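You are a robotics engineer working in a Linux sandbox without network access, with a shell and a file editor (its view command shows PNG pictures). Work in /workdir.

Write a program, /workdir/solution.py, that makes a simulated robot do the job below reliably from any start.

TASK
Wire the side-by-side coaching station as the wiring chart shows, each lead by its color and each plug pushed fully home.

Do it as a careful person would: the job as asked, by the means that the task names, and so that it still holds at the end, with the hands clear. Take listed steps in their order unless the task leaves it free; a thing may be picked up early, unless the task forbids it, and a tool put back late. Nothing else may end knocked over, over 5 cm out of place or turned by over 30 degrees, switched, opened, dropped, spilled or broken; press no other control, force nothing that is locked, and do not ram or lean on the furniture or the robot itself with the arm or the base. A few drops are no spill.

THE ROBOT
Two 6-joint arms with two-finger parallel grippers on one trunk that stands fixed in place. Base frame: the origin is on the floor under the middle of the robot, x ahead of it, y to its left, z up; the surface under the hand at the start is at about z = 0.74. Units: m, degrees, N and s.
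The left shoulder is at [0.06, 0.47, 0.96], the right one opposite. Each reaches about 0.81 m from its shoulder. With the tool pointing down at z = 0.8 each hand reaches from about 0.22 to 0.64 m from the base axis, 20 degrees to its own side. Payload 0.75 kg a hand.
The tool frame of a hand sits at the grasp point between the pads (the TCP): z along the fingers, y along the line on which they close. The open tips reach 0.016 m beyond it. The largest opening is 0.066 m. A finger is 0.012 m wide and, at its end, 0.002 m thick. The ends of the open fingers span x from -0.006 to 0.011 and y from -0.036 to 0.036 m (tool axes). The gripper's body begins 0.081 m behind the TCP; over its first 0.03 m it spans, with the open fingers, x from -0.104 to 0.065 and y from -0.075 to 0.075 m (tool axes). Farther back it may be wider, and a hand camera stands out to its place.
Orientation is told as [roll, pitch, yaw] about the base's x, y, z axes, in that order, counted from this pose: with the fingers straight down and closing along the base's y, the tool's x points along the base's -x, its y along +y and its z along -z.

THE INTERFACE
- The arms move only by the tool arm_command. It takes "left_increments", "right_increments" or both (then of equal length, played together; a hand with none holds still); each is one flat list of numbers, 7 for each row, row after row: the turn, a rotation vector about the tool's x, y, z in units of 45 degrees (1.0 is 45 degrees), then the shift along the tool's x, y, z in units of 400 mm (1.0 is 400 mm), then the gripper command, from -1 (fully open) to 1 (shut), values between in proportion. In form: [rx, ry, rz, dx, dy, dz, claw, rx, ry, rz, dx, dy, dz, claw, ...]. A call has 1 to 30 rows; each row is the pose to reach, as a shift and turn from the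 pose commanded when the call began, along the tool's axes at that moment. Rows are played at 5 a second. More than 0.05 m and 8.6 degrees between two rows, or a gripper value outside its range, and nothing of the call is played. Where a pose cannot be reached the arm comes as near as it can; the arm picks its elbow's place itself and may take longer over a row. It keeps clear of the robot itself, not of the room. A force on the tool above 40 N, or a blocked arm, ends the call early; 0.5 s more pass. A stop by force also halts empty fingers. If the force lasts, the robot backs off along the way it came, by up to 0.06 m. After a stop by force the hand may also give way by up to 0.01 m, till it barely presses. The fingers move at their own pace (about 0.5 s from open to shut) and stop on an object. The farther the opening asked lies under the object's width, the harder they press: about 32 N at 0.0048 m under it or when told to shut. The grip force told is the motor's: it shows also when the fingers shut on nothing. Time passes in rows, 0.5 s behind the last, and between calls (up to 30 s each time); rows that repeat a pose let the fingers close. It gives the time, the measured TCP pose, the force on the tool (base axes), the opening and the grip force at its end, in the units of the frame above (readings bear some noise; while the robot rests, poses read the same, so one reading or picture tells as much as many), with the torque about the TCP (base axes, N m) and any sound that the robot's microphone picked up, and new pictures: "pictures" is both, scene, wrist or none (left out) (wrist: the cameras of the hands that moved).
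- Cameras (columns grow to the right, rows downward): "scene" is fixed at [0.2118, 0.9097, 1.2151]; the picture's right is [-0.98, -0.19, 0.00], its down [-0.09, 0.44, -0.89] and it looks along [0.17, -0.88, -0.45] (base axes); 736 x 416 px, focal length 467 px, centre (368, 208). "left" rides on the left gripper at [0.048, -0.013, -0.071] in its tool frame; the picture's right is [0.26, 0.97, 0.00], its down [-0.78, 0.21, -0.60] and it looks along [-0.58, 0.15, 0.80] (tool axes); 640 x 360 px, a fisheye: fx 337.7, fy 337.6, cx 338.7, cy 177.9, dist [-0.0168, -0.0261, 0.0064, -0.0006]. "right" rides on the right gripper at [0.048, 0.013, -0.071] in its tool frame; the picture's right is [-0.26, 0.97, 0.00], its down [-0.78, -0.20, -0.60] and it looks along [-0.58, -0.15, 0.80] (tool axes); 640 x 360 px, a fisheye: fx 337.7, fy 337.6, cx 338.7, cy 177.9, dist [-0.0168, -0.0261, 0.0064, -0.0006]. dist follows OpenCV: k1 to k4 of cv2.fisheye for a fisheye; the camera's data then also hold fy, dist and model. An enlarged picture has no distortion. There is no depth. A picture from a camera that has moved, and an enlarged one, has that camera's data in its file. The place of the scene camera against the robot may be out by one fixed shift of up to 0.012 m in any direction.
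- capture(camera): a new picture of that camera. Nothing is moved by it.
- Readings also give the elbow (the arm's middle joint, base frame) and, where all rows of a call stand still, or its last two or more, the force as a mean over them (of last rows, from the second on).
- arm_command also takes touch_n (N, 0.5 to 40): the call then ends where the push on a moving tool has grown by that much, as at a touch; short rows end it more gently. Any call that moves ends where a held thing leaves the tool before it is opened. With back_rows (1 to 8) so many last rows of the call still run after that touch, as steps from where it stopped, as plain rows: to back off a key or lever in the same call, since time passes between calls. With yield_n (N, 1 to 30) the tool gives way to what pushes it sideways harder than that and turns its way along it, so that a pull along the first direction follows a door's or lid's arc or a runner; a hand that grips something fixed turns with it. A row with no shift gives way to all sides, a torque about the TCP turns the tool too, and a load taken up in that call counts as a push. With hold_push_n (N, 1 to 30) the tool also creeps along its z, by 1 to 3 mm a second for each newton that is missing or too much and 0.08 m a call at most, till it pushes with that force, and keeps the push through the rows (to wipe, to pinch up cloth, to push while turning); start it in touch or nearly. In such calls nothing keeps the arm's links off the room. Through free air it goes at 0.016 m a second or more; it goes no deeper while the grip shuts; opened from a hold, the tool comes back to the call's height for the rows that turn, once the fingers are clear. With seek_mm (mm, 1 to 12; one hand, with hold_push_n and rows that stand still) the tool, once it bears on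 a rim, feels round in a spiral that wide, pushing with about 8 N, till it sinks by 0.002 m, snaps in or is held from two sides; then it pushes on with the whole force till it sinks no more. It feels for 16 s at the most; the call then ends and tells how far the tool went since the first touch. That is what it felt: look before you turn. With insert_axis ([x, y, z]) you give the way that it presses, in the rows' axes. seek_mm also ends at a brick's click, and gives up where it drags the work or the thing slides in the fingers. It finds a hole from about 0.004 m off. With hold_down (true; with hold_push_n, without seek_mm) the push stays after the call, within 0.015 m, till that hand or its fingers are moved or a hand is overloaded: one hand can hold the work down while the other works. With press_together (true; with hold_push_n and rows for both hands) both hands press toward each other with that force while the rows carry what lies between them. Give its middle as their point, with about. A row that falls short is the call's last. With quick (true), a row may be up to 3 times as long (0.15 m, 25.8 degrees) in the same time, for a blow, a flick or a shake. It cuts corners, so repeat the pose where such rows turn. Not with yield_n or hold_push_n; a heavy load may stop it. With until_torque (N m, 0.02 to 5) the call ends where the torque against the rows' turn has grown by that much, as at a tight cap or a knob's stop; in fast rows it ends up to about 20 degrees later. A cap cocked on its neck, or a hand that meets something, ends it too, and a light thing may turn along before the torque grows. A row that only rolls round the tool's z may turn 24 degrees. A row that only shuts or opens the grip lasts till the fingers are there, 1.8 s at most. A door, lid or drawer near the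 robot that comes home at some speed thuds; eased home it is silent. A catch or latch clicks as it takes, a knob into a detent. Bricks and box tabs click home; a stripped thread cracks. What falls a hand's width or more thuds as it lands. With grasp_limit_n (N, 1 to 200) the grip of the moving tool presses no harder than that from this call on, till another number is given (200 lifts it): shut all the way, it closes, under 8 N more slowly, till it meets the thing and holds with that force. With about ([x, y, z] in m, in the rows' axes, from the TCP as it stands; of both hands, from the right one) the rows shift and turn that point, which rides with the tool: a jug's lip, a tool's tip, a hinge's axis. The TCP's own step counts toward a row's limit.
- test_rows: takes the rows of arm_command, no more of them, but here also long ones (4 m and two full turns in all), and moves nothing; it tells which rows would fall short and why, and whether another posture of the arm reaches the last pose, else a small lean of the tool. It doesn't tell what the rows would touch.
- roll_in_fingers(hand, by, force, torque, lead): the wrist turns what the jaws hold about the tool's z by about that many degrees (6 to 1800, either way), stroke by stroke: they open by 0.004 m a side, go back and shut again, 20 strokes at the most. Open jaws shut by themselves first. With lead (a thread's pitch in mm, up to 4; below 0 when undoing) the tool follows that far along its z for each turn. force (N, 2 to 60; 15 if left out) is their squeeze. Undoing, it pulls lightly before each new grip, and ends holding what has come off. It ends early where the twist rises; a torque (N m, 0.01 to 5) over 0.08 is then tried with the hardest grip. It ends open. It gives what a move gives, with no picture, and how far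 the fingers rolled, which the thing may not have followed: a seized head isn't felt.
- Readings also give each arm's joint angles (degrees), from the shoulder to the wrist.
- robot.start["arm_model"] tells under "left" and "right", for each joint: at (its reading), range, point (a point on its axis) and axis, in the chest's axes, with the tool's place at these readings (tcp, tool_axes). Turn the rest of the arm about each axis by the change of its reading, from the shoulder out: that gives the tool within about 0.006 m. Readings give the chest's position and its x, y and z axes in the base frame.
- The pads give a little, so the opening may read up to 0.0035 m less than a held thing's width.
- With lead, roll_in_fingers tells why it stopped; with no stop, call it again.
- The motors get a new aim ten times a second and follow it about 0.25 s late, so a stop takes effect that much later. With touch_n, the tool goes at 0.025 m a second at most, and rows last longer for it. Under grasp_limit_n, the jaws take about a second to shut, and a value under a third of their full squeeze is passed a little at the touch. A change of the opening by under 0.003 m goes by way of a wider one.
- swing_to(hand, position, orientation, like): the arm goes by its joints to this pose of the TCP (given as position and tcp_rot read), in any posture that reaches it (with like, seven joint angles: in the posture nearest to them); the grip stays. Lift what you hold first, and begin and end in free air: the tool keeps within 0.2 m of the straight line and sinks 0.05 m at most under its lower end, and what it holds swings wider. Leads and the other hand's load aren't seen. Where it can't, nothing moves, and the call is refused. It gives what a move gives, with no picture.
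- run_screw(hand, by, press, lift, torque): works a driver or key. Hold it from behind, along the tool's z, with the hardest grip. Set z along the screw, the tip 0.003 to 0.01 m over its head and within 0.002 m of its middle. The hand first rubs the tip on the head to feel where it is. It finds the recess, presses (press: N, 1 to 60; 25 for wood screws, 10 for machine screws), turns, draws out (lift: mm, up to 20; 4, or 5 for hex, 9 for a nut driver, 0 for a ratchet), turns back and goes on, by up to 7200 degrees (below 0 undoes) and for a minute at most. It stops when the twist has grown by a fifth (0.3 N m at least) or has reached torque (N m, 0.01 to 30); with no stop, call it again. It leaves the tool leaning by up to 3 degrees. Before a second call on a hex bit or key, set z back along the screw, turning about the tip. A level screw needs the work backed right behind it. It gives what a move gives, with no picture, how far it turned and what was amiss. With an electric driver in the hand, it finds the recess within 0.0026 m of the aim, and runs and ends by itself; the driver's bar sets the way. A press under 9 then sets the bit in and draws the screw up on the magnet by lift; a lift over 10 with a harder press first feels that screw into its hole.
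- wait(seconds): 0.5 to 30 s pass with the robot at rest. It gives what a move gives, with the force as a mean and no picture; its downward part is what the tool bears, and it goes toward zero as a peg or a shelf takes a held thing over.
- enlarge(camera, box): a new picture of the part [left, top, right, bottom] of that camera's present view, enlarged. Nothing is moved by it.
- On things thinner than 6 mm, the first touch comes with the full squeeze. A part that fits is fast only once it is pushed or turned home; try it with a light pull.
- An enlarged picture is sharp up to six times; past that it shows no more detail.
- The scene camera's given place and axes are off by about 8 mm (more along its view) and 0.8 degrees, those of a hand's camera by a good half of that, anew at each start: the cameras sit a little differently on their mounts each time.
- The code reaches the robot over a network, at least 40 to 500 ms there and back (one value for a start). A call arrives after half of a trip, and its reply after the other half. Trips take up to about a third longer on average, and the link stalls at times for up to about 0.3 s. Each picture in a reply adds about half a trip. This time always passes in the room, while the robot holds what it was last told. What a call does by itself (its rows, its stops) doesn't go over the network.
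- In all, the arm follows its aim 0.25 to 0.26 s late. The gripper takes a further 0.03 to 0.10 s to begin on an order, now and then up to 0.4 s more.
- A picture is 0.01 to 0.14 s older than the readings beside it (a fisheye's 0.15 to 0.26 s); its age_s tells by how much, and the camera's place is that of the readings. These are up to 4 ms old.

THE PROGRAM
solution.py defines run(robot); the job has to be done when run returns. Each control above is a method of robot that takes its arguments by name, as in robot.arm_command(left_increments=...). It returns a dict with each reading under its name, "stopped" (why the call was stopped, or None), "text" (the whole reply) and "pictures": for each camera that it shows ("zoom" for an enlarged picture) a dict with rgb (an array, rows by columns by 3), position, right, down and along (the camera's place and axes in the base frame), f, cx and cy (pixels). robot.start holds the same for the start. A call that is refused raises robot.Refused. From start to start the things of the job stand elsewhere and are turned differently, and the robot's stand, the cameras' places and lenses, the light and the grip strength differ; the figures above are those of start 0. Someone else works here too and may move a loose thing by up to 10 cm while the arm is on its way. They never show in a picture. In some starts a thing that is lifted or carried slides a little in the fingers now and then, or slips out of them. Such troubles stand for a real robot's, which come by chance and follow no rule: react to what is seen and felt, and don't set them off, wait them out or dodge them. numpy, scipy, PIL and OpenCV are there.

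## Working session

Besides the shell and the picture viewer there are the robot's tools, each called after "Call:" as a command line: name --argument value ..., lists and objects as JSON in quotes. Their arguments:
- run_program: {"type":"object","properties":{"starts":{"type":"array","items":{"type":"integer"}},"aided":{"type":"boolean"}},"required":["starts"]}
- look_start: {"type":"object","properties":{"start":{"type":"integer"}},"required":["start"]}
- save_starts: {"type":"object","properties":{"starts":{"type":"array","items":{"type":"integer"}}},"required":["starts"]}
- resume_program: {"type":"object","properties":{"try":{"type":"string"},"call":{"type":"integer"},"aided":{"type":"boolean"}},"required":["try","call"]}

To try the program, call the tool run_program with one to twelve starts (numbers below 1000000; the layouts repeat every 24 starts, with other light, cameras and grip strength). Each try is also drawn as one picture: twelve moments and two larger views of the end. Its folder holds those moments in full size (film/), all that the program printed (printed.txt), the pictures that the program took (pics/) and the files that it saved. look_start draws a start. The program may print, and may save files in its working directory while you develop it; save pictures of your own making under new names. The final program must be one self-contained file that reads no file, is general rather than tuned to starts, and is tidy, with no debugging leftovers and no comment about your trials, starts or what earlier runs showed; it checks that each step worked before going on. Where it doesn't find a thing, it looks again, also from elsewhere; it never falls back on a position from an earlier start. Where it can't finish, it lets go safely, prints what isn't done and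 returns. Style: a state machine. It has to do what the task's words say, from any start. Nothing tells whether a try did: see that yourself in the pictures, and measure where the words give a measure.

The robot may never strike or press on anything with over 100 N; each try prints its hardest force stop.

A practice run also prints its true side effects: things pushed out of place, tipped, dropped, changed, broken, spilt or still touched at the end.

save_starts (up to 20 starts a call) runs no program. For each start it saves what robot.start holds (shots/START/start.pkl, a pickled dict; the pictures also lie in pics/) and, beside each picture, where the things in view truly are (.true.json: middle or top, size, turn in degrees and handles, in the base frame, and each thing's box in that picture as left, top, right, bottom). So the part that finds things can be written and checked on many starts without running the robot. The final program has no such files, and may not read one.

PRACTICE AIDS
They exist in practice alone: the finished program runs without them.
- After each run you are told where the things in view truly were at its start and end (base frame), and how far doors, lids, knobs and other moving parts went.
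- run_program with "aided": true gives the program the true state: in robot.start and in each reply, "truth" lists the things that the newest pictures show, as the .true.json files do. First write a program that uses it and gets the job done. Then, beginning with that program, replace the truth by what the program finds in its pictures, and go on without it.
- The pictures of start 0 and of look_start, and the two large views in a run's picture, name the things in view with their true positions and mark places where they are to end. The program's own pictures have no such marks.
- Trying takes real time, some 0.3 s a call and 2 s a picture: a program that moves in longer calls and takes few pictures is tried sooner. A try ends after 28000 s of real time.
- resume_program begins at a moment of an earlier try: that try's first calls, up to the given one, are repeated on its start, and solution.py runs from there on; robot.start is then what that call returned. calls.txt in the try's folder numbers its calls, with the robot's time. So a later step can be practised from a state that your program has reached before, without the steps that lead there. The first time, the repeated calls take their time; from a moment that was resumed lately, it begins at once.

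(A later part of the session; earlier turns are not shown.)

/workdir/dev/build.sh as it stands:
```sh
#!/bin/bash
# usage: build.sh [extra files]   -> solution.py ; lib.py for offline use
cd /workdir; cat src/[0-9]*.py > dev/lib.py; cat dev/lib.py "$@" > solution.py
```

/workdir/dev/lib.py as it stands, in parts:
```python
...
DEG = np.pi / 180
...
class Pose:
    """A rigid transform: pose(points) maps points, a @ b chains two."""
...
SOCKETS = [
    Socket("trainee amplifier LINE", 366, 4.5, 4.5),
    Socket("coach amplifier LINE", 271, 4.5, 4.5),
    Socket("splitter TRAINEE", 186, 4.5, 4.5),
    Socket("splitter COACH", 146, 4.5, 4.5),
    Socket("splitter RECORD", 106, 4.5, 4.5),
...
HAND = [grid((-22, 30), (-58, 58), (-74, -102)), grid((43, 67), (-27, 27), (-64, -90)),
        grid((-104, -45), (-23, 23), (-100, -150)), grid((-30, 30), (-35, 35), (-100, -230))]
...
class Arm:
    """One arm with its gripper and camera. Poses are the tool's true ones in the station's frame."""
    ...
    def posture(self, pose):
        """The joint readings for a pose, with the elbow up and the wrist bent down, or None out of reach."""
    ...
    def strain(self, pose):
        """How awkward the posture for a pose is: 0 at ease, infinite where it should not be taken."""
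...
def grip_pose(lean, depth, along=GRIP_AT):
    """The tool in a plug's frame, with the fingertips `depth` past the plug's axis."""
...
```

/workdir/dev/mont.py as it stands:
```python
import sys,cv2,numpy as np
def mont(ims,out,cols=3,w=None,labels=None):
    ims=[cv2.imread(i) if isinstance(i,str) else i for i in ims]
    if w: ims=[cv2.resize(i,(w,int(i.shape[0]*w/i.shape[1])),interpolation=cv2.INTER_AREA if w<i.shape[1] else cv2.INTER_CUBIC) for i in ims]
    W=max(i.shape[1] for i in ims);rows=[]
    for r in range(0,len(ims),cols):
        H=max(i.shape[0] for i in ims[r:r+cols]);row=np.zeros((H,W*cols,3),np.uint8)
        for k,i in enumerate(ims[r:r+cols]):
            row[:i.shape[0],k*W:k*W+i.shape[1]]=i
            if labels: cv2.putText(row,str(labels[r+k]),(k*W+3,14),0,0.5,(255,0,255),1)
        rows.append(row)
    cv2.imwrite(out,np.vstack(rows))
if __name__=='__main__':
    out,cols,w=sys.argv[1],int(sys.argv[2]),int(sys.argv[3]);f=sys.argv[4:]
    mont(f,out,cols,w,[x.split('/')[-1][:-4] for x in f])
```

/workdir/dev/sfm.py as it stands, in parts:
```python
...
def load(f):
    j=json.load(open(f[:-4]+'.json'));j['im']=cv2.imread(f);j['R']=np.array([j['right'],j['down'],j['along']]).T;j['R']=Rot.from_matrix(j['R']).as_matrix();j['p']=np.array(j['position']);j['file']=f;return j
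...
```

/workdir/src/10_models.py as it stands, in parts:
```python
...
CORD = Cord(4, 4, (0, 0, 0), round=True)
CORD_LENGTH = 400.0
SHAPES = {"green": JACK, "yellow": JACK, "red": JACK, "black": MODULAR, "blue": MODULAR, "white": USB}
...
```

View /workdir/v/a.png

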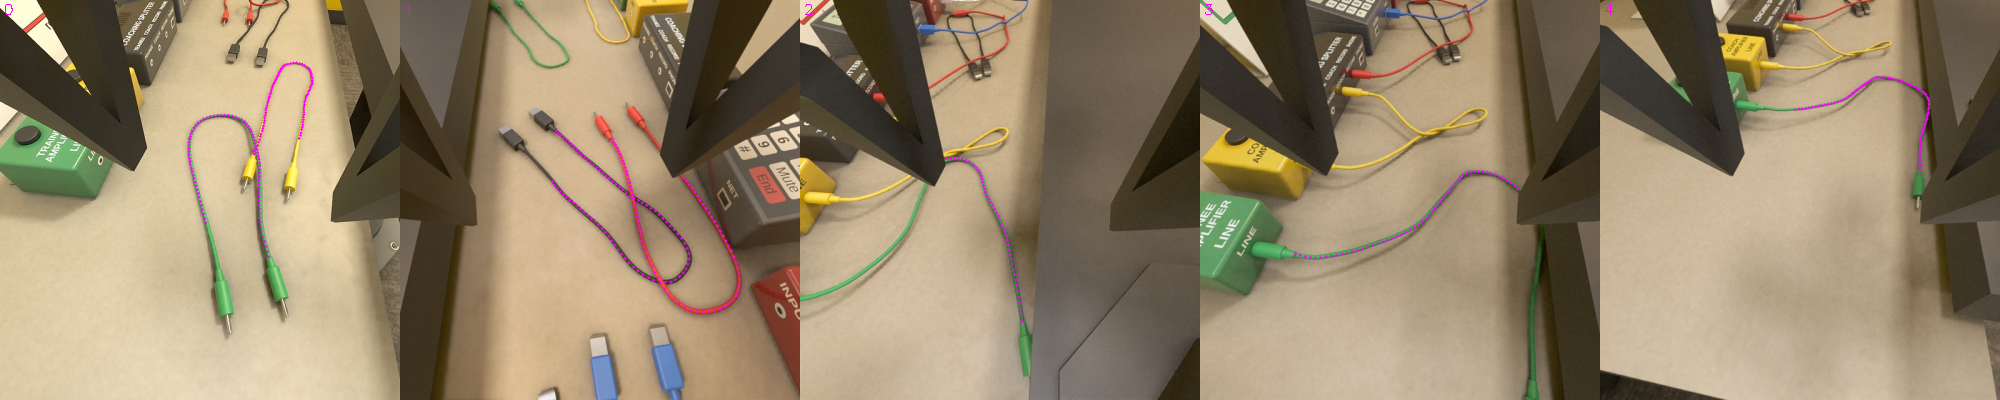

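```bash
cd /workdir; sed -i 's/^CORD_LENGTH = 400.0/CORD_LENGTH = 450.0/' src/10_models.py; grep -n -E "53[0-9]\.[0-9]|528\.|542\." runs/012_start21/calls.txt | cut -c1-120; cat > solution.py <<'E'
import numpy as np, cv2
def run(robot):
    ims=[]
    def snap():
        s=robot.capture(camera="scene")["pictures"]["scene"]
        d=np.array([0.27,0.33,0.76])-np.array(s["position"]);z=d@s["along"];u=s["cx"]+s["f"]*(d@s["right"])/z;v=s["cy"]+s["f"]*(d@s["down"])/z
        a=robot.enlarge(camera="scene",box=[int(u-130),int(max(v-130,0)),int(u+130),int(min(v+130,415))])["pictures"]["zoom"]["rgb"]
        b=robot.capture(camera="left")["pictures"]["left"]["rgb"][::-1,::-1]
        ims.append(np.vstack([cv2.resize(a,(480,400)),cv2.resize(b,(480,270))]))
    snap()
    c=1-2*18/66
    robot.arm_command(left_increments=[0,0,0,0,0,0,c]*2);snap()
    robot.arm_command(left_increments=[0,0,0,0,0,-.05,c,0,0,0,0,0,-.11,c]);snap()
    robot.wait(seconds=3);snap()
    cv2.imwrite("exp.png",np.hstack(ims)[:,:,::-1])
E
```

```text
258:258 528.1 s arm_command
259:259 530.9 s arm_command
260:260 532.0 s arm_command
261:261 533.4 s arm_command
262:262 535.0 s arm_command
263:263 542.1 s arm_command
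```

Call:
resume_program --try "012_start21" --call 260

```text
start 21: the program ran to its end; ended at 542 s after 15 calls; force stops 0; side effects: green lead is still touched; picture: runs/013_start21/film.png
truly, at the start (base frame, m): green lead middle [0.257, 0.301, 0.743]; green plug middle [0.184, 0.415, 0.746], turned 22.0 degrees; green plug middle [0.228, 0.433, 0.746], turned 22.0 degrees; black lead middle [0.32, -0.031, 0.743]; black plug middle [0.223, 0.062, 0.746], turned 36.0 degrees; black plug middle [0.262, 0.09, 0.746], turned 36.0 degrees; white lead middle [0.251, -0.332, 0.742]; white plug middle [0.206, -0.207, 0.745], turned 9.0 degrees; white plug middle [0.253, -0.199, 0.745], turned 10.0 degrees; yellow lead middle [0.397, 0.363, 0.743]; yellow plug middle [0.362, 0.492, 0.746], turned 8.0 degrees; yellow plug middle [0.409, 0.499, 0.746], turned 8.0 degrees; red lead middle [0.384, -0.05, 0.744]; red plug middle [0.337, 0.073, 0.746], turned 15.0 degrees; red plug middle [0.383, 0.086, 0.746], turned 15.0 degrees; blue lead middle [0.32, -0.304, 0.743]
truly, at the end (base frame, m): green lead middle [0.33, 0.275, 0.767]; green plug middle [0.279, 0.315, 0.748], turned -128.0 degrees; green plug middle [0.419, 0.405, 0.768], turned -89.0 degrees; black lead middle [0.353, -0.089, 0.743]; black plug middle [0.289, 0.024, 0.746], turned 20.0 degrees; black plug middle [0.307, 0.037, 0.746], turned 31.0 degrees; white lead middle [0.318, -0.288, 0.75]; white plug middle [0.416, -0.192, 0.767], turned -86.0 degrees; white plug middle [0.417, -0.265, 0.768], turned -90.0 degrees; yellow lead middle [0.311, 0.224, 0.754]; yellow plug middle [0.419, 0.31, 0.768], turned -90.0 degrees; yellow plug middle [0.419, 0.185,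 0.768], turned -90.0 degrees; red lead middle [0.31, -0.035, 0.753]; red plug middle [0.419, 0.144, 0.768], turned -89.0 degrees; red plug middle [0.386, -0.171, 0.748], turned -79.0 degrees; blue lead middle [0.304, -0.177, 0.762]
```

```bash
cd /workdir; ls runs | tail -2; cp runs/013*/exp.png v/a.png
```

```text
012_start4
013_start21
```

View /workdir/v/a.png

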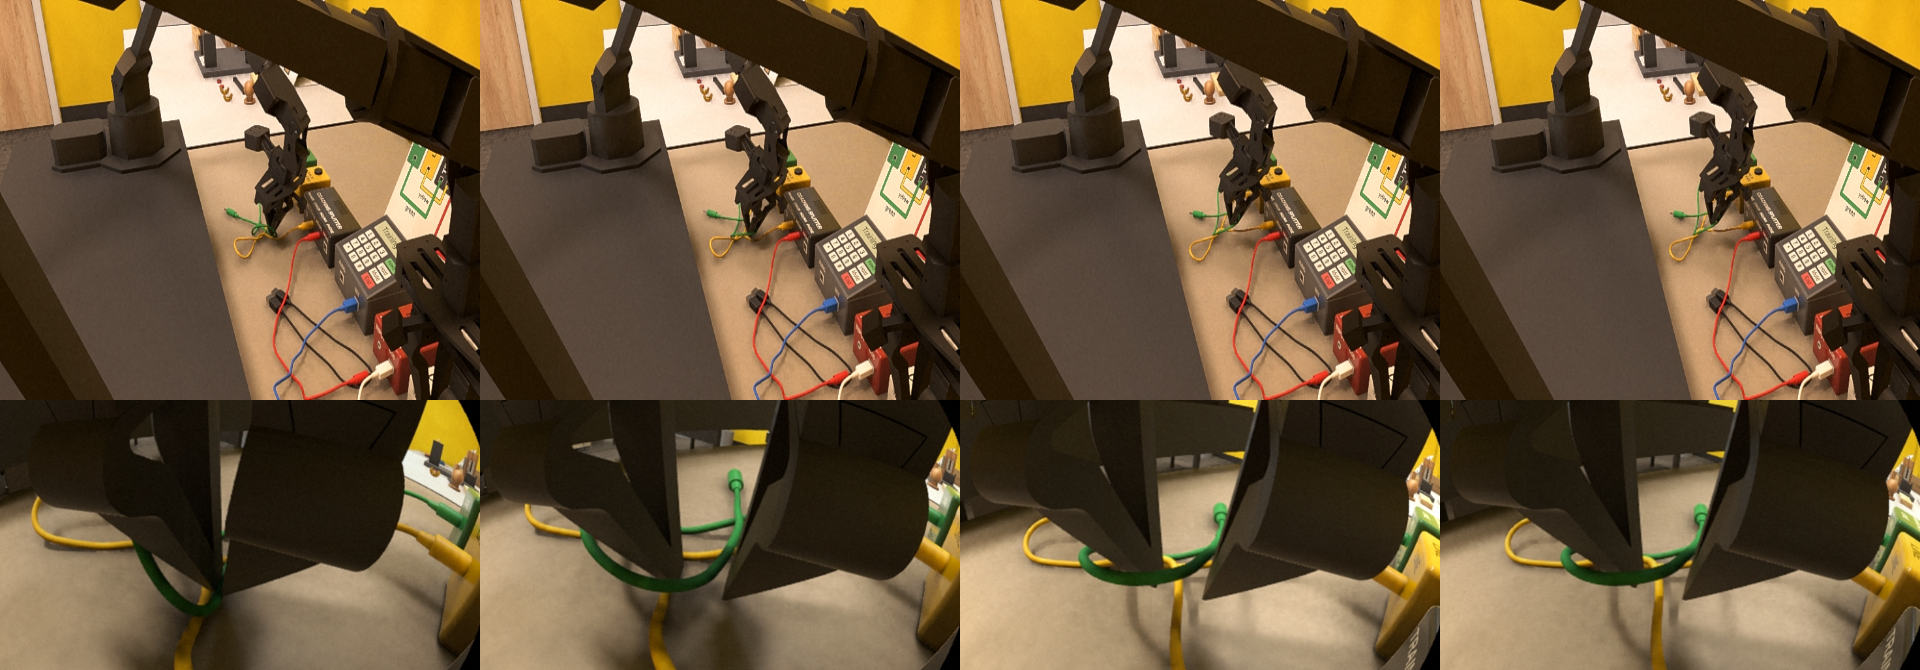

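```bash
cd /workdir
grep -E "grasp" runs/012_start4/log.txt | sed -n '8,12p' | cut -c1-120; bash dev/build.sh; cat > /tmp/b.py <<'E'
from util import *
st=pickle.load(open('dev/stations.pkl','rb'))
class R: pass
for s in (4,6,17,22,3):
    S=Pose(p=np.r_[st[s].p[:2],740]);r=R();r.start=pickle.load(open(f'shots/{s}/start.pkl','rb'));arms=[Arm(r,n,S) for n in ('left','right')]
    print(s,S.p)
    for k in (4,5,6,7,8):
        print('   ',SOCKETS[k].name.ljust(16),*[a.name[0]+str(np.array([a.strain(Pose(p=SOCKETS[k].centre)@grip_pose(l*DEG,6.5)) for l in (16,22,30,38,44,50,56,62)]).round(1)) for a in arms])
print(sorted((int(v.p[0]),int(v.p[1])) for v in (st.values() if isinstance(st,dict) else st)))
a=arms[1];S=Pose(p=(581,90,740));a.calibration.first_base=S.inv
for l in (30,38,44,50,56,62):
    P=Pose(p=SOCKETS[7].centre)@grip_pose(l*DEG,6.5);q=a.posture(P);print(l,None if q is None else (q/DEG).round(), P(np.vstack(HAND))[:,2].min())
E
PYTHONPATH=dev python /tmp/b.py
```

```text
 375.4 grasp right [ -48.41 -201.31    6.5 ] 60.89 lean 22.0 roll 0.0 False 2.2
 383.6 grasp right [ -21.61 -182.26    6.5 ] 51.93 lean 22.0 roll -30.0 False 3.92
 406.5 grasp right [-123.79  -75.5     6.5 ] 73.89 lean 22.0 roll 0.0 False 3.56
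 447.5 grasp right [ -91.7  -129.96    6.5 ] 57.73 lean 22.0 roll 0.0 False 2.49
 489.1 grasp right [-115.46  -99.88    6.5 ] 61.5 lean 22.0 roll 0.0 False 2.26Traceback (most recent call last):
  File "/tmp/b.py", line 1, in <module>
    from util import *
  File "/workdir/dev/util.py", line 2, in <module>
    from lib import *
  File "/workdir/dev/lib.py", line 11, in <module>
    import cv2
ModuleNotFoundError: No module named 'cv2'
```

```bash
cd /workdir && ls && ls src dev && wc -l src/* && cat dev/build.sh
```

```text
dev
pics
runs
shots
solution.py
src
start0
v
dev:
W.pkl
an1.py
an2.py
an3.py
base0.py
build.sh
cal.pkl
cal2.pkl
det.py
ed.py
exp1.py
exp2.py
exp3.py
exp4.py
fing.py
fing2.py
fx.txt
ins.py
kin0.py
lg.sh
lib.py
mont.py
ortho.py
ortho2.py
ortho3.py
pdim.py
plugs.pkl
scene.py
sfm.py
sfm0.pkl
sfm17.pkl
sfmb0.pkl
sfmb17.pkl
sfmc0.pkl
show.py
stat.py
stations.pkl
stop.py
survey.py
t1.py
t10.py
t2.py
t3.py
t4.py
t5.py
t6.py
t7.py
t8.py
t9.py
util.py
vw.sh
z.py

src:
00_head.py
05_dev.py
10_models.py
20_view.py
30_station.py
35_chart.py
40_plugs.py
50_kin.py
60_arm.py
70_plan.py
80_job.py
   91 src/00_head.py
   44 src/05_dev.py
  109 src/10_models.py
  245 src/20_view.py
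   88 src/30_station.py
   43 src/35_chart.py
  116 src/40_plugs.py
  119 src/50_kin.py
  225 src/60_arm.py
  195 src/70_plan.py
  383 src/80_job.py
 1658 total
#!/bin/bash
# usage: build.sh [extra files]   -> solution.py ; lib.py for offline use
cd /workdir; cat src/[0-9]*.py > dev/lib.py; cat dev/lib.py "$@" > solution.py
```

```bash
cd /workdir && cat src/00_head.py src/05_dev.py src/10_models.py src/20_view.py
```

```text
"""Wires the side-by-side coaching station.

Lengths are in mm and angles in radians. The station's frame has its origin on the table under the
devices' common front face: x points into the sockets, y to the left and z up.
"""
from collections import Counter
from dataclasses import dataclass, replace
from functools import cached_property, lru_cache
from itertools import product

import cv2
import numpy as np
from scipy import ndimage
from scipy.spatial.transform import Rotation

DEG = np.pi / 180
X, Y, Z = np.eye(3)


# ---------------------------------------------------------------- geometry

def unit(v):
    return v / np.maximum(np.linalg.norm(v, axis=-1, keepdims=True), 1e-12)


def turn(rotvec):
    return Rotation.from_rotvec(rotvec).as_matrix()


def rotvec(matrix):
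    return Rotation.from_matrix(matrix).as_rotvec()


def wrap(angle):
    return (angle + np.pi) % (2 * np.pi) - np.pi


def grid(xs, ys, zs):
    return np.array(list(product(xs, ys, zs)), float)


class Pose:
    """A rigid transform: pose(points) maps points, a @ b chains two."""

    def __init__(self, R=np.eye(3), p=(0, 0, 0)):
        self.R, self.p = np.array(R, float), np.array(p, float)

    def __call__(self, points):
        return np.asarray(points) @ self.R.T + self.p

    def __matmul__(self, other):
        return Pose(self.R @ other.R, self(other.p))

    @property
    def inv(self):
        return Pose(self.R.T, -self.p @ self.R)

    @property
    def heading(self):
        return np.arctan2(self.R[1, 0], self.R[0, 0])

    def shifted(self, shift):
        return Pose(self.R, self.p + shift)

    def moved(self, step):
        """This pose after a step (turn, shift) along its own axes."""
        return self @ Pose(turn(step[:3]), step[3:])

    def step_to(self, other):
        return np.r_[rotvec(self.R.T @ other.R), (other.p - self.p) @ self.R]


def spread(turns, shifts):
    """Standard deviations of a step, from degrees and millimetres."""
    return np.r_[np.broadcast_to(turns, 3) * DEG, np.broadcast_to(shifts, 3)]


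def rounded_box(low, high, radius=0.0):
    """Points whose convex hull is a box with rounded edges."""
    low, high = np.array(low, float), np.array(high, float)
    signs = grid(*[(-1, 1)] * 3)[:, None]
    bulge = unit(grid(*[(0, 0.45, 1)] * 3)[1:]) if radius else np.zeros((1, 3))
    return ((low + high) / 2 + signs * ((high - low) / 2 - radius + radius * bulge)).reshape(-1, 3)


def lathe(*rings):
    """Points on rings (x, radius) round the x axis."""
    a = np.linspace(0, 2 * np.pi, 36, endpoint=False)
    return np.vstack([np.c_[np.full_like(a, x), r * np.cos(a), r * np.sin(a)] for x, r in rings])


#DEV{
import pickle as _pickle, time as _time, os as _os
np.set_printoptions(precision=2, suppress=True, linewidth=250)
_state = {"t": 0, "n": 0, "calls": 0}
def note(*a):
    line = "%6.1f " % _state["t"] + " ".join(str(np.round(x, 2)) if isinstance(x, (float, np.floating)) else str(x) for x in a)
    if _os.environ.get("NOTE"): print(line)
    elif "runs/" in _os.getcwd(): open("log.txt", "a").write(line + "\n")
def trace(arm, options):
    r = arm.reply; _state["t"] = r["t"]; _state["calls"] += 1
    extra = [l for l in r["text"].split("\n") if not l.startswith(("left_", "right_", "left joints", "right joints", "chest", "t:", "stops so far"))]
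    with open("trace.pkl", "ab") as f: _pickle.dump((arm.name, r["t"], arm.linkage.inverse(arm.aim, arm.q)[0], arm.q, arm.force, options, r["stopped"], arm.pose.R, arm.pose.p), f)
    note("  #%d" % _state["calls"], arm.name[0], arm.pose.p.round(1), "F", arm.force, "gap", arm.gap, options or "", " | ".join(extra)[:400])
def keep(arm, view, picture):
    _state["n"] += 1; _state["calls"] += 1; view.number = _state["n"]
    told = camera_pose(picture) @ arm.told_mount.inv
    note("  #%d view" % _state["calls"], _state["n"], arm.name[0], "f", view.f, "drift", told.p - arm.reading.p)
    _views.append((arm.name, view, arm.pose, arm.gap, arm.q))
    flush(3)
_views = []
def flush(left=0):
    while len(_views) > left:
        name, v, tool, gap, q = _views.pop(0)
        _pickle.dump(dict(name=name, png=cv2.imencode(".png", v.rgb)[1], hidden=cv2.imencode(".png", v.hidden)[1], f=v.f, cx=v.centre[0], cy=v.centre[1],
                          pose=(v.pose.R, v.pose.p), tool=(tool.R, tool.p), gap=gap, q=q, marks=getattr(v, "marks", [])), open("view%03d.pkl" % v.number, "wb"))
def mark(views, colour, pose):
    for v in views: v.marks = getattr(v, "marks", []) + [(colour, pose.R, pose.p)]
DEV_LIMIT = 1000
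DEV_STOP = None
DEV_REAL = 3300
import threading as _threading
def _watchdog(t0=_time.time()):
    while _time.time() - t0 < DEV_REAL: _threading.Event().wait(5)
    note("WATCHDOG"); _os._exit(3)
if "runs/" in _os.getcwd(): _threading.Thread(target=_watchdog, daemon=True).start()
def truth_note(tag, arm, pose, colour):
    truth = arm.reply.get("truth")
    note("pose", tag, pose.p, rotvec(pose.R) / DEG)
    if truth:
        things = [t for t in (truth["things"] if isinstance(truth, dict) else truth) if t["name"] == colour + " plug"]
        mid = pose(((SHAPES[colour].tip[0] - 36) / 2, 0, 0))
        for t in sorted(things, key=lambda t: np.linalg.norm(arm.calibration.base(1000 * np.array(t["centre"])) - mid))[:1]:
            note("TRUTH", tag, t["centre"], "err", arm.calibration.base(1000 * np.array(t["centre"])) - mid, "yaw", t.get("yaw"), "tilt", t.get("tilt"), t.get("foot_top_z"))
#DEV}
# ---------------------------------------------------------------- what the things look like

@dataclass
class Part:
    """A convex piece of one colour."""
    colour: str
    points: np.ndarray

    def at(self, pose):
        return Part(self.colour, pose(self.points))


@dataclass(frozen=True)
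class Socket:
    name: str
    y: float
    width: float
    height: float
    face: float = 0.25  # brightness of the face round it, as a share of its rim's

    @property
    def centre(self):
        return np.array([0.0, self.y, SOCKET_HEIGHT])


@dataclass
class Shape:
    """A plug: its body lies behind x = 0, with the boot behind that, and its metal tip ahead."""
    width: float
    height: float
    tip: tuple  # length, width, height
    round: bool = False

    def fits(self, socket):
        return 0 < socket.width - self.tip[1] < 2 and 0 < socket.height - self.tip[2] < 2

    def parts(self, colour):
        length, radius = self.tip[0], self.width / 2
        boot = lathe((-BODY_LENGTH, 4.0), (-BODY_LENGTH - BOOT_LENGTH, 2.7))
        if self.round:
            pin = self.tip[1] / 2
            body = lathe((-BODY_LENGTH, radius - 0.5), (1 - BODY_LENGTH, radius), (0, radius))
            tip = lathe((0, pin), *[(length - pin + pin * np.sin(a), pin * np.cos(a)) for a in (0, 0.6, 1.3)])
        else:
            body = rounded_box((-BODY_LENGTH, -radius, -self.height / 2), (0, radius, self.height / 2), 1.7)
            face = grid((0,), (-0.5, 0.5), (-0.5, 0.5)) * self.tip
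            tip = np.vstack([face, face + (length - 1.5) * X, face - np.sign(face) * 0.8 * Z + length * X])
        return [Part(colour, body), Part(colour, boot), Part("metal", tip)]


class Cord(Shape):
    """A short piece of cable, which is found and gripped like a plug's body."""

    def parts(self, colour):
        return [Part(colour, lathe((-BODY_LENGTH, self.width / 2), (0, self.width / 2)))]


def device(colour, right, left, depth, desk=0.0):
    """A box on the table; `desk` is the height of a sloping top at its back."""
    points = rounded_box((0.2, right, 0), (depth, left, DEVICE_HEIGHT), 4.8)
    if desk:
        sides = (right + 1, left - 1)
        points = np.vstack([points, grid((1.2,), sides, (60,)), grid((depth - 1,), sides, (desk,))])
    return Part(colour, points)


TABLE_HEIGHT = 740.0
DEVICE_HEIGHT = 58.5
SOCKET_HEIGHT = 28.2
DEVICES = [device("green", 333.3, 398.7, 85), device("yellow", 238.3, 303.8, 85), device("black", 43.6, 208.4, 80),
           device("black", -134, 16, 120.4, 89.5), device("red", -254, -164, 80), device("white", -406.7, -281.3, 80.5)]
SOCKETS = [
    Socket("trainee amplifier LINE", 366, 4.5, 4.5),
    Socket("coach amplifier LINE", 271, 4.5, 4.5),
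    Socket("splitter TRAINEE", 186, 4.5, 4.5),
    Socket("splitter COACH", 146, 4.5, 4.5),
    Socket("splitter RECORD", 106, 4.5, 4.5),
    Socket("splitter PHONE", 66, 13.1, 9.2),
    Socket("console AUDIO", -24, 13.1, 9.2),
    Socket("console NET", -94, 13.1, 9.2),
    Socket("recorder INPUT", -188, 4.5, 4.5),
    Socket("recorder USB", -230, 13.4, 5.8),
    Socket("hub USB", -304, 13.4, 5.8, 1.0),
    Socket("hub VOICE", -344, 13.1, 9.2, 1.0),
    Socket("hub DATA", -384, 13.1, 9.2, 1.0),
]

BODY_LENGTH = 26.0
BOOT_LENGTH = 10.0
JACK = Shape(12, 12, (14, 3.5, 3.5), round=True)
MODULAR = Shape(15, 13, (13, 11.7, 8))
USB = Shape(16, 10, (9, 12, 4.5))
CORD = Cord(4, 4, (0, 0, 0), round=True)
CORD_LENGTH = 450.0
SHAPES = {"green": JACK, "yellow": JACK, "red": JACK, "black": MODULAR, "blue": MODULAR, "white": USB}

# One finger of the shut hand, in the tool's axes.
FINGER = np.vstack([grid((-1.5, 8.5), (0, 1.5), (16,)), grid((-21.7, 20.3), (5.7, 26.2), (-40,))])
KNUCKLE = np.vstack([grid((-15, 17), (3.9, 19), (-22,)), grid((-20, 32), (5.2, 30), (-35,)), grid((-26, 35), (6.7, 34), (-50,))])
CARRIAGE = grid((-20, 20), (6, 38), (-52, -75))
# The rest of the hand: its rail, the camera behind, the box ahead and the wrist.
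HAND = [grid((-22, 30), (-58, 58), (-74, -102)), grid((43, 67), (-27, 27), (-64, -90)),
        grid((-104, -45), (-23, 23), (-100, -150)), grid((-30, 30), (-35, 35), (-100, -230))]


def fingers(gap, *pieces):
    return [Part("black", (piece + gap / 2 * Y) * (1, side, 1)) for piece in pieces for side in (-1, 1)]


# ---------------------------------------------------------------- pictures

# The mix of red, green and blue that is high on each colour once the table is made grey.
COLOUR_MIX = {"green": (-1, 1, 0), "red": (1, -1, 0), "yellow": (0.3, 0.5, -0.8), "blue": (-0.6, 0, 0.6),
              "black": (-0.4, -0.4, 0), "white": (0, 0.3, 0.7), "metal": (0, 0.4, 0.6)}


def ramp(value, low, high):
    return np.clip((value - low) / (high - low), 0, 1)


def sample(image, uv, outside=0.0):
    """The image's values at pixel places of any array shape."""
    flat = np.asarray(uv, np.float32).reshape(-1, 2) - 0.5
    rows = np.resize(flat, (len(flat) // 1024 + 1, 1024, 2))
    values = cv2.remap(image, rows, None, cv2.INTER_LINEAR, borderValue=(outside,) * 4)
    return values.reshape(-1, *image.shape[2:])[:len(flat)].reshape(uv.shape[:-1] + image.shape[2:])


def colour_map(image, colour):
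    """How much (0 to 1) each pixel of an image, in which the table reads 1, is of that colour."""
    r, g, b = np.moveaxis(np.log(image + 0.05), -1, 0)
    if colour == "green":
        return ramp(g - r, 0.2, 0.5) * ramp(g - b, -0.15, 0.05)
    if colour == "red":
        return ramp(r - g, 0.3, 0.6)
    if colour == "yellow":
        return ramp(g - b, 0.3, 0.65) * ramp(abs(r - g - 0.1), 0.45, 0.3) * ramp(r, -0.7, -0.4)
    if colour == "blue":
        return ramp(b - r, 0.6, 1.0) * ramp(b - g, 0.1, 0.3)
    plain = ramp(abs(r - g + 0.05), 0.45, 0.25)
    if colour == "black":
        return ramp(r, -0.35, -0.75) * plain
    return ramp(b, 0.15, 0.4) * ramp(g, -0.1, 0.1) * plain


class View:
    """An undistorted picture with its camera's pose. `hidden` marks the robot in it, `built` the devices."""

    def __init__(self, picture, pose):
        self.rgb, self.pose, self.f = picture["rgb"], pose, picture["f"]
        self.centre = np.array([picture["cx"], picture["cy"]])
        self.hidden = self.built = np.zeros(self.rgb.shape[:2], np.uint8)
        self.maps = {}

    @cached_property
    def bare(self):
        """The pixels that may show the bare table."""
        r, g, b = np.moveaxis(cv2.blur(self.rgb, (3, 3)) + np.float32(1), -1, 0)
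        return (r > 1.05 * g) & (r < 1.45 * g) & (b > 0.5 * g) & (b < 0.92 * g) & (g > 60) & (self.hidden | self.built == 0)

    @cached_property
    def image(self):
        """The picture divided by the table's colour."""
        table = np.median(self.rgb[self.bare][::7], axis=0) if self.bare.sum() > 3000 else (165, 140, 100)
        return self.rgb / np.float32(table)

    @cached_property
    def even(self):
        """The image with the light on the table evened out."""
        light = self.image[..., 0]
        table = np.float32(self.bare & (light > 0.55) & (abs(self.image[..., 2] - light) < 0.15 * light))
        total, count = (cv2.stackBlur(layer, (121, 121)) + 0.01 for layer in (light * table, table))
        return cv2.GaussianBlur(self.image, (0, 0), 0.7) * (count / total)[..., None]

    @cached_property
    def edges(self):
        """The crisp edges, as vectors at twice the angle of their normals."""
        shade = cv2.GaussianBlur(np.log(self.image + 0.15), (0, 0), 1.2)
        dx, dy = cv2.Sobel(shade, -1, 1, 0) / 8, cv2.Sobel(shade, -1, 0, 1) / 8
        doubled = np.dstack([np.sum(dx * dx - dy * dy, axis=2), np.sum(2 * dx * dy, axis=2)])
        strength = np.linalg.norm(doubled, axis=2) ** 0.5
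        crisp = np.maximum(strength - cv2.GaussianBlur(strength, (0, 0), 2.5) - 0.3 * np.median(strength), 0)
        return unit(doubled) * (crisp / (crisp + 0.012))[..., None]

    def likeness(self, colour):
        if colour not in self.maps:
            self.maps[colour] = np.float32(colour_map(self.even, colour))
        return self.maps[colour]

    def project(self, points):
        local = self.pose.inv(points)
        return local[..., :2] / np.maximum(local[..., 2:], 1.0) * self.f + self.centre

    def pixels_per_mm(self, points):
        return self.f / np.maximum(self.pose.inv(points)[..., 2], 1.0)

    def shows(self, points):
        return sample(self.hidden, self.project(points), 255) == 0

    def shows_well(self, points):
        """Which of these places on the table are in plain sight, near enough and not seen too flat."""
        detail = self.pixels_per_mm(points) * unit(self.pose.p - points)[..., 2]
        return (sample(self.hidden | self.built, self.project(points), 255) == 0) & (detail > 0.85)

    def hull(self, points):
        """Indices of the points that form the convex outline, and their pixel places."""
        uv = self.project(points)
        order = cv2.convexHull(uv.astype(np.float32), returnPoints=False).ravel()
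        return order, uv[order]

    def cover(self, parts, margin):
        """A mask of what the parts cover, and `margin` mm round it."""
        mask = np.zeros_like(self.hidden)
        for part in parts:
            if self.pose.inv(part.points)[:, 2].max() > 1.0:
                corners = np.int32(np.clip(self.hull(part.points)[1], -30000, 30000))
                width = 2 * margin * self.pixels_per_mm(part.points).min()
                cv2.fillConvexPoly(mask, corners, 255)
                cv2.polylines(mask, [corners], True, 255, int(np.clip(width, 1, 200)))
        return mask

    def on_level(self, uv, height):
        """The points at this height above the table that show at these pixels."""
        rays = np.c_[(uv - self.centre) / self.f, np.ones(len(uv))] @ self.pose.R.T
        return self.pose.p + rays * (height - self.pose.p[2]) / np.minimum(rays[:, 2:], -1e-3)

    def outline(self, parts, spacing):
        """For each part, its visible outline: points, and outward normals in the picture."""
        hulls = [self.hull(part.points) for part in parts]
        sides = [unit(np.roll(uv, -1, axis=0) - uv)[:, ::-1] * (1, -1) for _, uv in hulls]
        for i, (part, (order, _)) in enumerate(zip(parts, hulls)):
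            corners = part.points[np.r_[order, order[0]]]
            if self.pose.inv(corners)[:, 2].min() < 5.0:
                continue
            scale = self.pixels_per_mm(corners.mean(axis=0))
            run = np.r_[0, np.cumsum(np.linalg.norm(np.diff(self.project(corners), axis=0), axis=1))]
            marks = np.arange(0.5 * spacing * scale, run[-1], spacing * scale)
            points = np.stack([np.interp(marks, run, corners[:, k]) for k in range(3)], axis=1)
            normals = sides[i][np.searchsorted(run, marks) - 1]
            keep = self.shows(points)
            for j, (_, uv) in enumerate(hulls):
                if j != i:
                    beyond = self.project(points) @ sides[j].T - np.sum(uv * sides[j], axis=1)
                    keep &= beyond.max(axis=1) > 0.3 * scale
            if keep.any():
                yield part.colour, points[keep], normals[keep]

    def planes(self, uv, normals):
        """The planes through the camera that show as lines through uv with these normals."""
        tilt = -np.sum((uv - self.centre) * normals, axis=1) / self.f
        across = unit(np.c_[normals, tilt]) @ self.pose.R.T
        return np.c_[across, across @ self.pose.p]

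    def edge_clues(self, parts, spacing, reach):
        """Rows (point, plane, weight): each outline point lies in the plane of the edge found by it."""
        clues = [np.zeros((0, 8))]
        for colour, points, normals in self.outline(parts, spacing):
            span = max(reach * self.pixels_per_mm(points).mean(), 2.5)
            step = max(0.5, span / 20)
            offsets = np.arange(-np.ceil(span / step) - 4, np.ceil(span / step) + 5) * step
            uv = self.project(points)
            lines = uv[:, None] + offsets[:, None] * normals[:, None]
            beside = normals[:, None, ::-1] * (1, -1)
            strips = np.mean([sample(self.image, lines + k * beside) for k in (-2, -1, 0, 1, 2)], axis=0)
            slope = -ndimage.gaussian_filter1d(strips @ COLOUR_MIX[colour], 1.5, axis=1, order=1)
            if colour == "metal":
                slope = abs(slope)
            slope *= 1 - ndimage.maximum_filter1d(sample(self.hidden, lines, 255), 9, axis=1) / 255
            slope /= strips.mean(axis=(1, 2))[:, None] + 0.2
            crest = (slope >= np.roll(slope, 1, 1)) & (slope > np.roll(slope, -1, 1)) & (abs(offsets) <= span)
            score = np.sqrt(np.maximum(slope, 0)) * crest * np.exp(-0.7 * (offsets / span) ** 2)
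            rows, best = np.arange(len(uv)), np.clip(score.argmax(axis=1), 1, len(offsets) - 2)
            before, peak, after = (slope[rows, best + k] for k in (-1, 0, 1))
            found = offsets[best] + step * 0.5 * (after - before) / np.maximum(2 * peak - before - after, 1e-6)
            weight = ramp(peak, 0.005, 0.025) * crest[rows, best]
            found = np.where(weight > 0, found, 0)
            clues.append(np.c_[points, self.planes(uv + found[:, None] * normals, normals), weight])
        return np.vstack(clues)


def misfit(clues):
    return np.sum(clues[:, :3] * clues[:, 3:6], axis=1) - clues[:, 6]


def solve_pose(clues, pose, prior, sigma, noise):
    """Moves a thing, whose points the clues give at `pose`, onto their planes: (pose, covariance)."""
    local, across = pose.inv(clues[:, :3]), clues[:, 3:6]
    for loose in (4, 2, 1, 1, 1):
        miss = np.sum(pose(local) * across, axis=1) - clues[:, 6]
        weight = clues[:, 7] / (1 + (miss / (2 * noise * loose)) ** 2) ** 2 / (3 * noise) ** 2
        slopes = np.c_[np.cross(local, across @ pose.R), across @ pose.R]
        covariance = np.linalg.inv(slopes.T * weight @ slopes + np.diag(sigma ** -2))
        pose = pose.moved(covariance @ (pose.step_to(prior) / sigma ** 2 - slopes.T @ (weight * miss)))
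    return pose, covariance


class Match:
    """Scores steps from a pose: each part's colour inside its outline and not outside, and edges along it."""

    def __init__(self, view, parts, pose, depths, spacing):
        self.view, self.pose, self.colours = view, pose, []
        points, normals = [np.zeros((0, 3))], [np.zeros((0, 2))]
        for colour, rim, across in view.outline([part.at(pose) for part in parts], spacing):
            points.append(rim)
            normals.append(across)
            if colour != "metal":
                out = view.planes(view.project(rim), across)[:, :3]
                inner, outer = (pose.inv(np.vstack([rim + side * d * out for d in depths])) for side in (-1, 1))
                self.colours.append((view.likeness(colour), inner, outer))
        u, v = np.vstack(normals).T
        self.rim, self.doubled, self.layers = pose.inv(np.vstack(points)), np.c_[u * u - v * v, 2 * u * v], len(depths)
        blur = int(np.clip(0.6 * depths[0] * view.pixels_per_mm(pose.p), 1, 8))
        if blur not in view.maps:
            view.maps[blur] = cv2.GaussianBlur(view.edges * (view.hidden == 0)[..., None], (0, 0), blur) * (blur + 0.5)
        self.edges = view.maps[blur]

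    def scores(self, steps):
        turns = np.swapaxes(turn(steps[:, :3]), 1, 2)

        def pixels(points):
            return self.view.project(self.pose(points @ turns + steps[:, None, 3:]))

        total = np.sum(np.minimum(np.sum(sample(self.edges, pixels(self.rim)) * self.doubled, axis=2), 1), axis=1)
        for likeness, *pair in self.colours:
            inner, outer = map(pixels, pair)
            seen = sample(self.view.hidden, inner, 255) | sample(self.view.hidden, outer, 255) == 0
            total += np.sum((sample(likeness, inner) - sample(likeness, outer)) * seen, axis=1) / self.layers
        return total / (2 * max(len(self.rim), 12))

    def search(self, sigma, tries, shrinks=(0.4, 0.3, 0.2, 0.12, 0.07, 0.04), leash=0.0):
        """The best pose that a narrowing random search finds, and its score. A step of one sigma costs `leash`."""
        def rated(steps):
            return self.scores(steps) - leash * np.linalg.norm(steps / (sigma + 1e-9), axis=1)

        random = np.random.default_rng(0)
        steps = random.normal(size=(tries, 6)) * sigma
        for shrink in shrinks:
            best = steps[np.argsort(-rated(steps))[:10]]
            near = np.repeat(best, max(tries // 80, 6), axis=0)
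            steps = np.vstack([best, near + random.normal(size=near.shape) * sigma * shrink])
        scores = rated(steps)
        return self.pose.moved(steps[scores.argmax()]), scores.max()


def fit_pose(views, parts, pose, prior, sigma, reaches, spacing):
    """Fits a thing's outline to the edges in the views: (pose, covariance, share of outline found)."""
    for reach in reaches:
        placed = [part.at(pose) for part in parts]
        clues = np.vstack([view.edge_clues(placed, spacing, reach) for view in views])
        pose, covariance = solve_pose(clues, pose, prior, sigma, reach / 6)
    found = np.sum(np.minimum(2 * clues[:, 7], 1) * (abs(misfit(clues)) < reach / 2))
    return pose, covariance, found / max(len(clues), 10)
```

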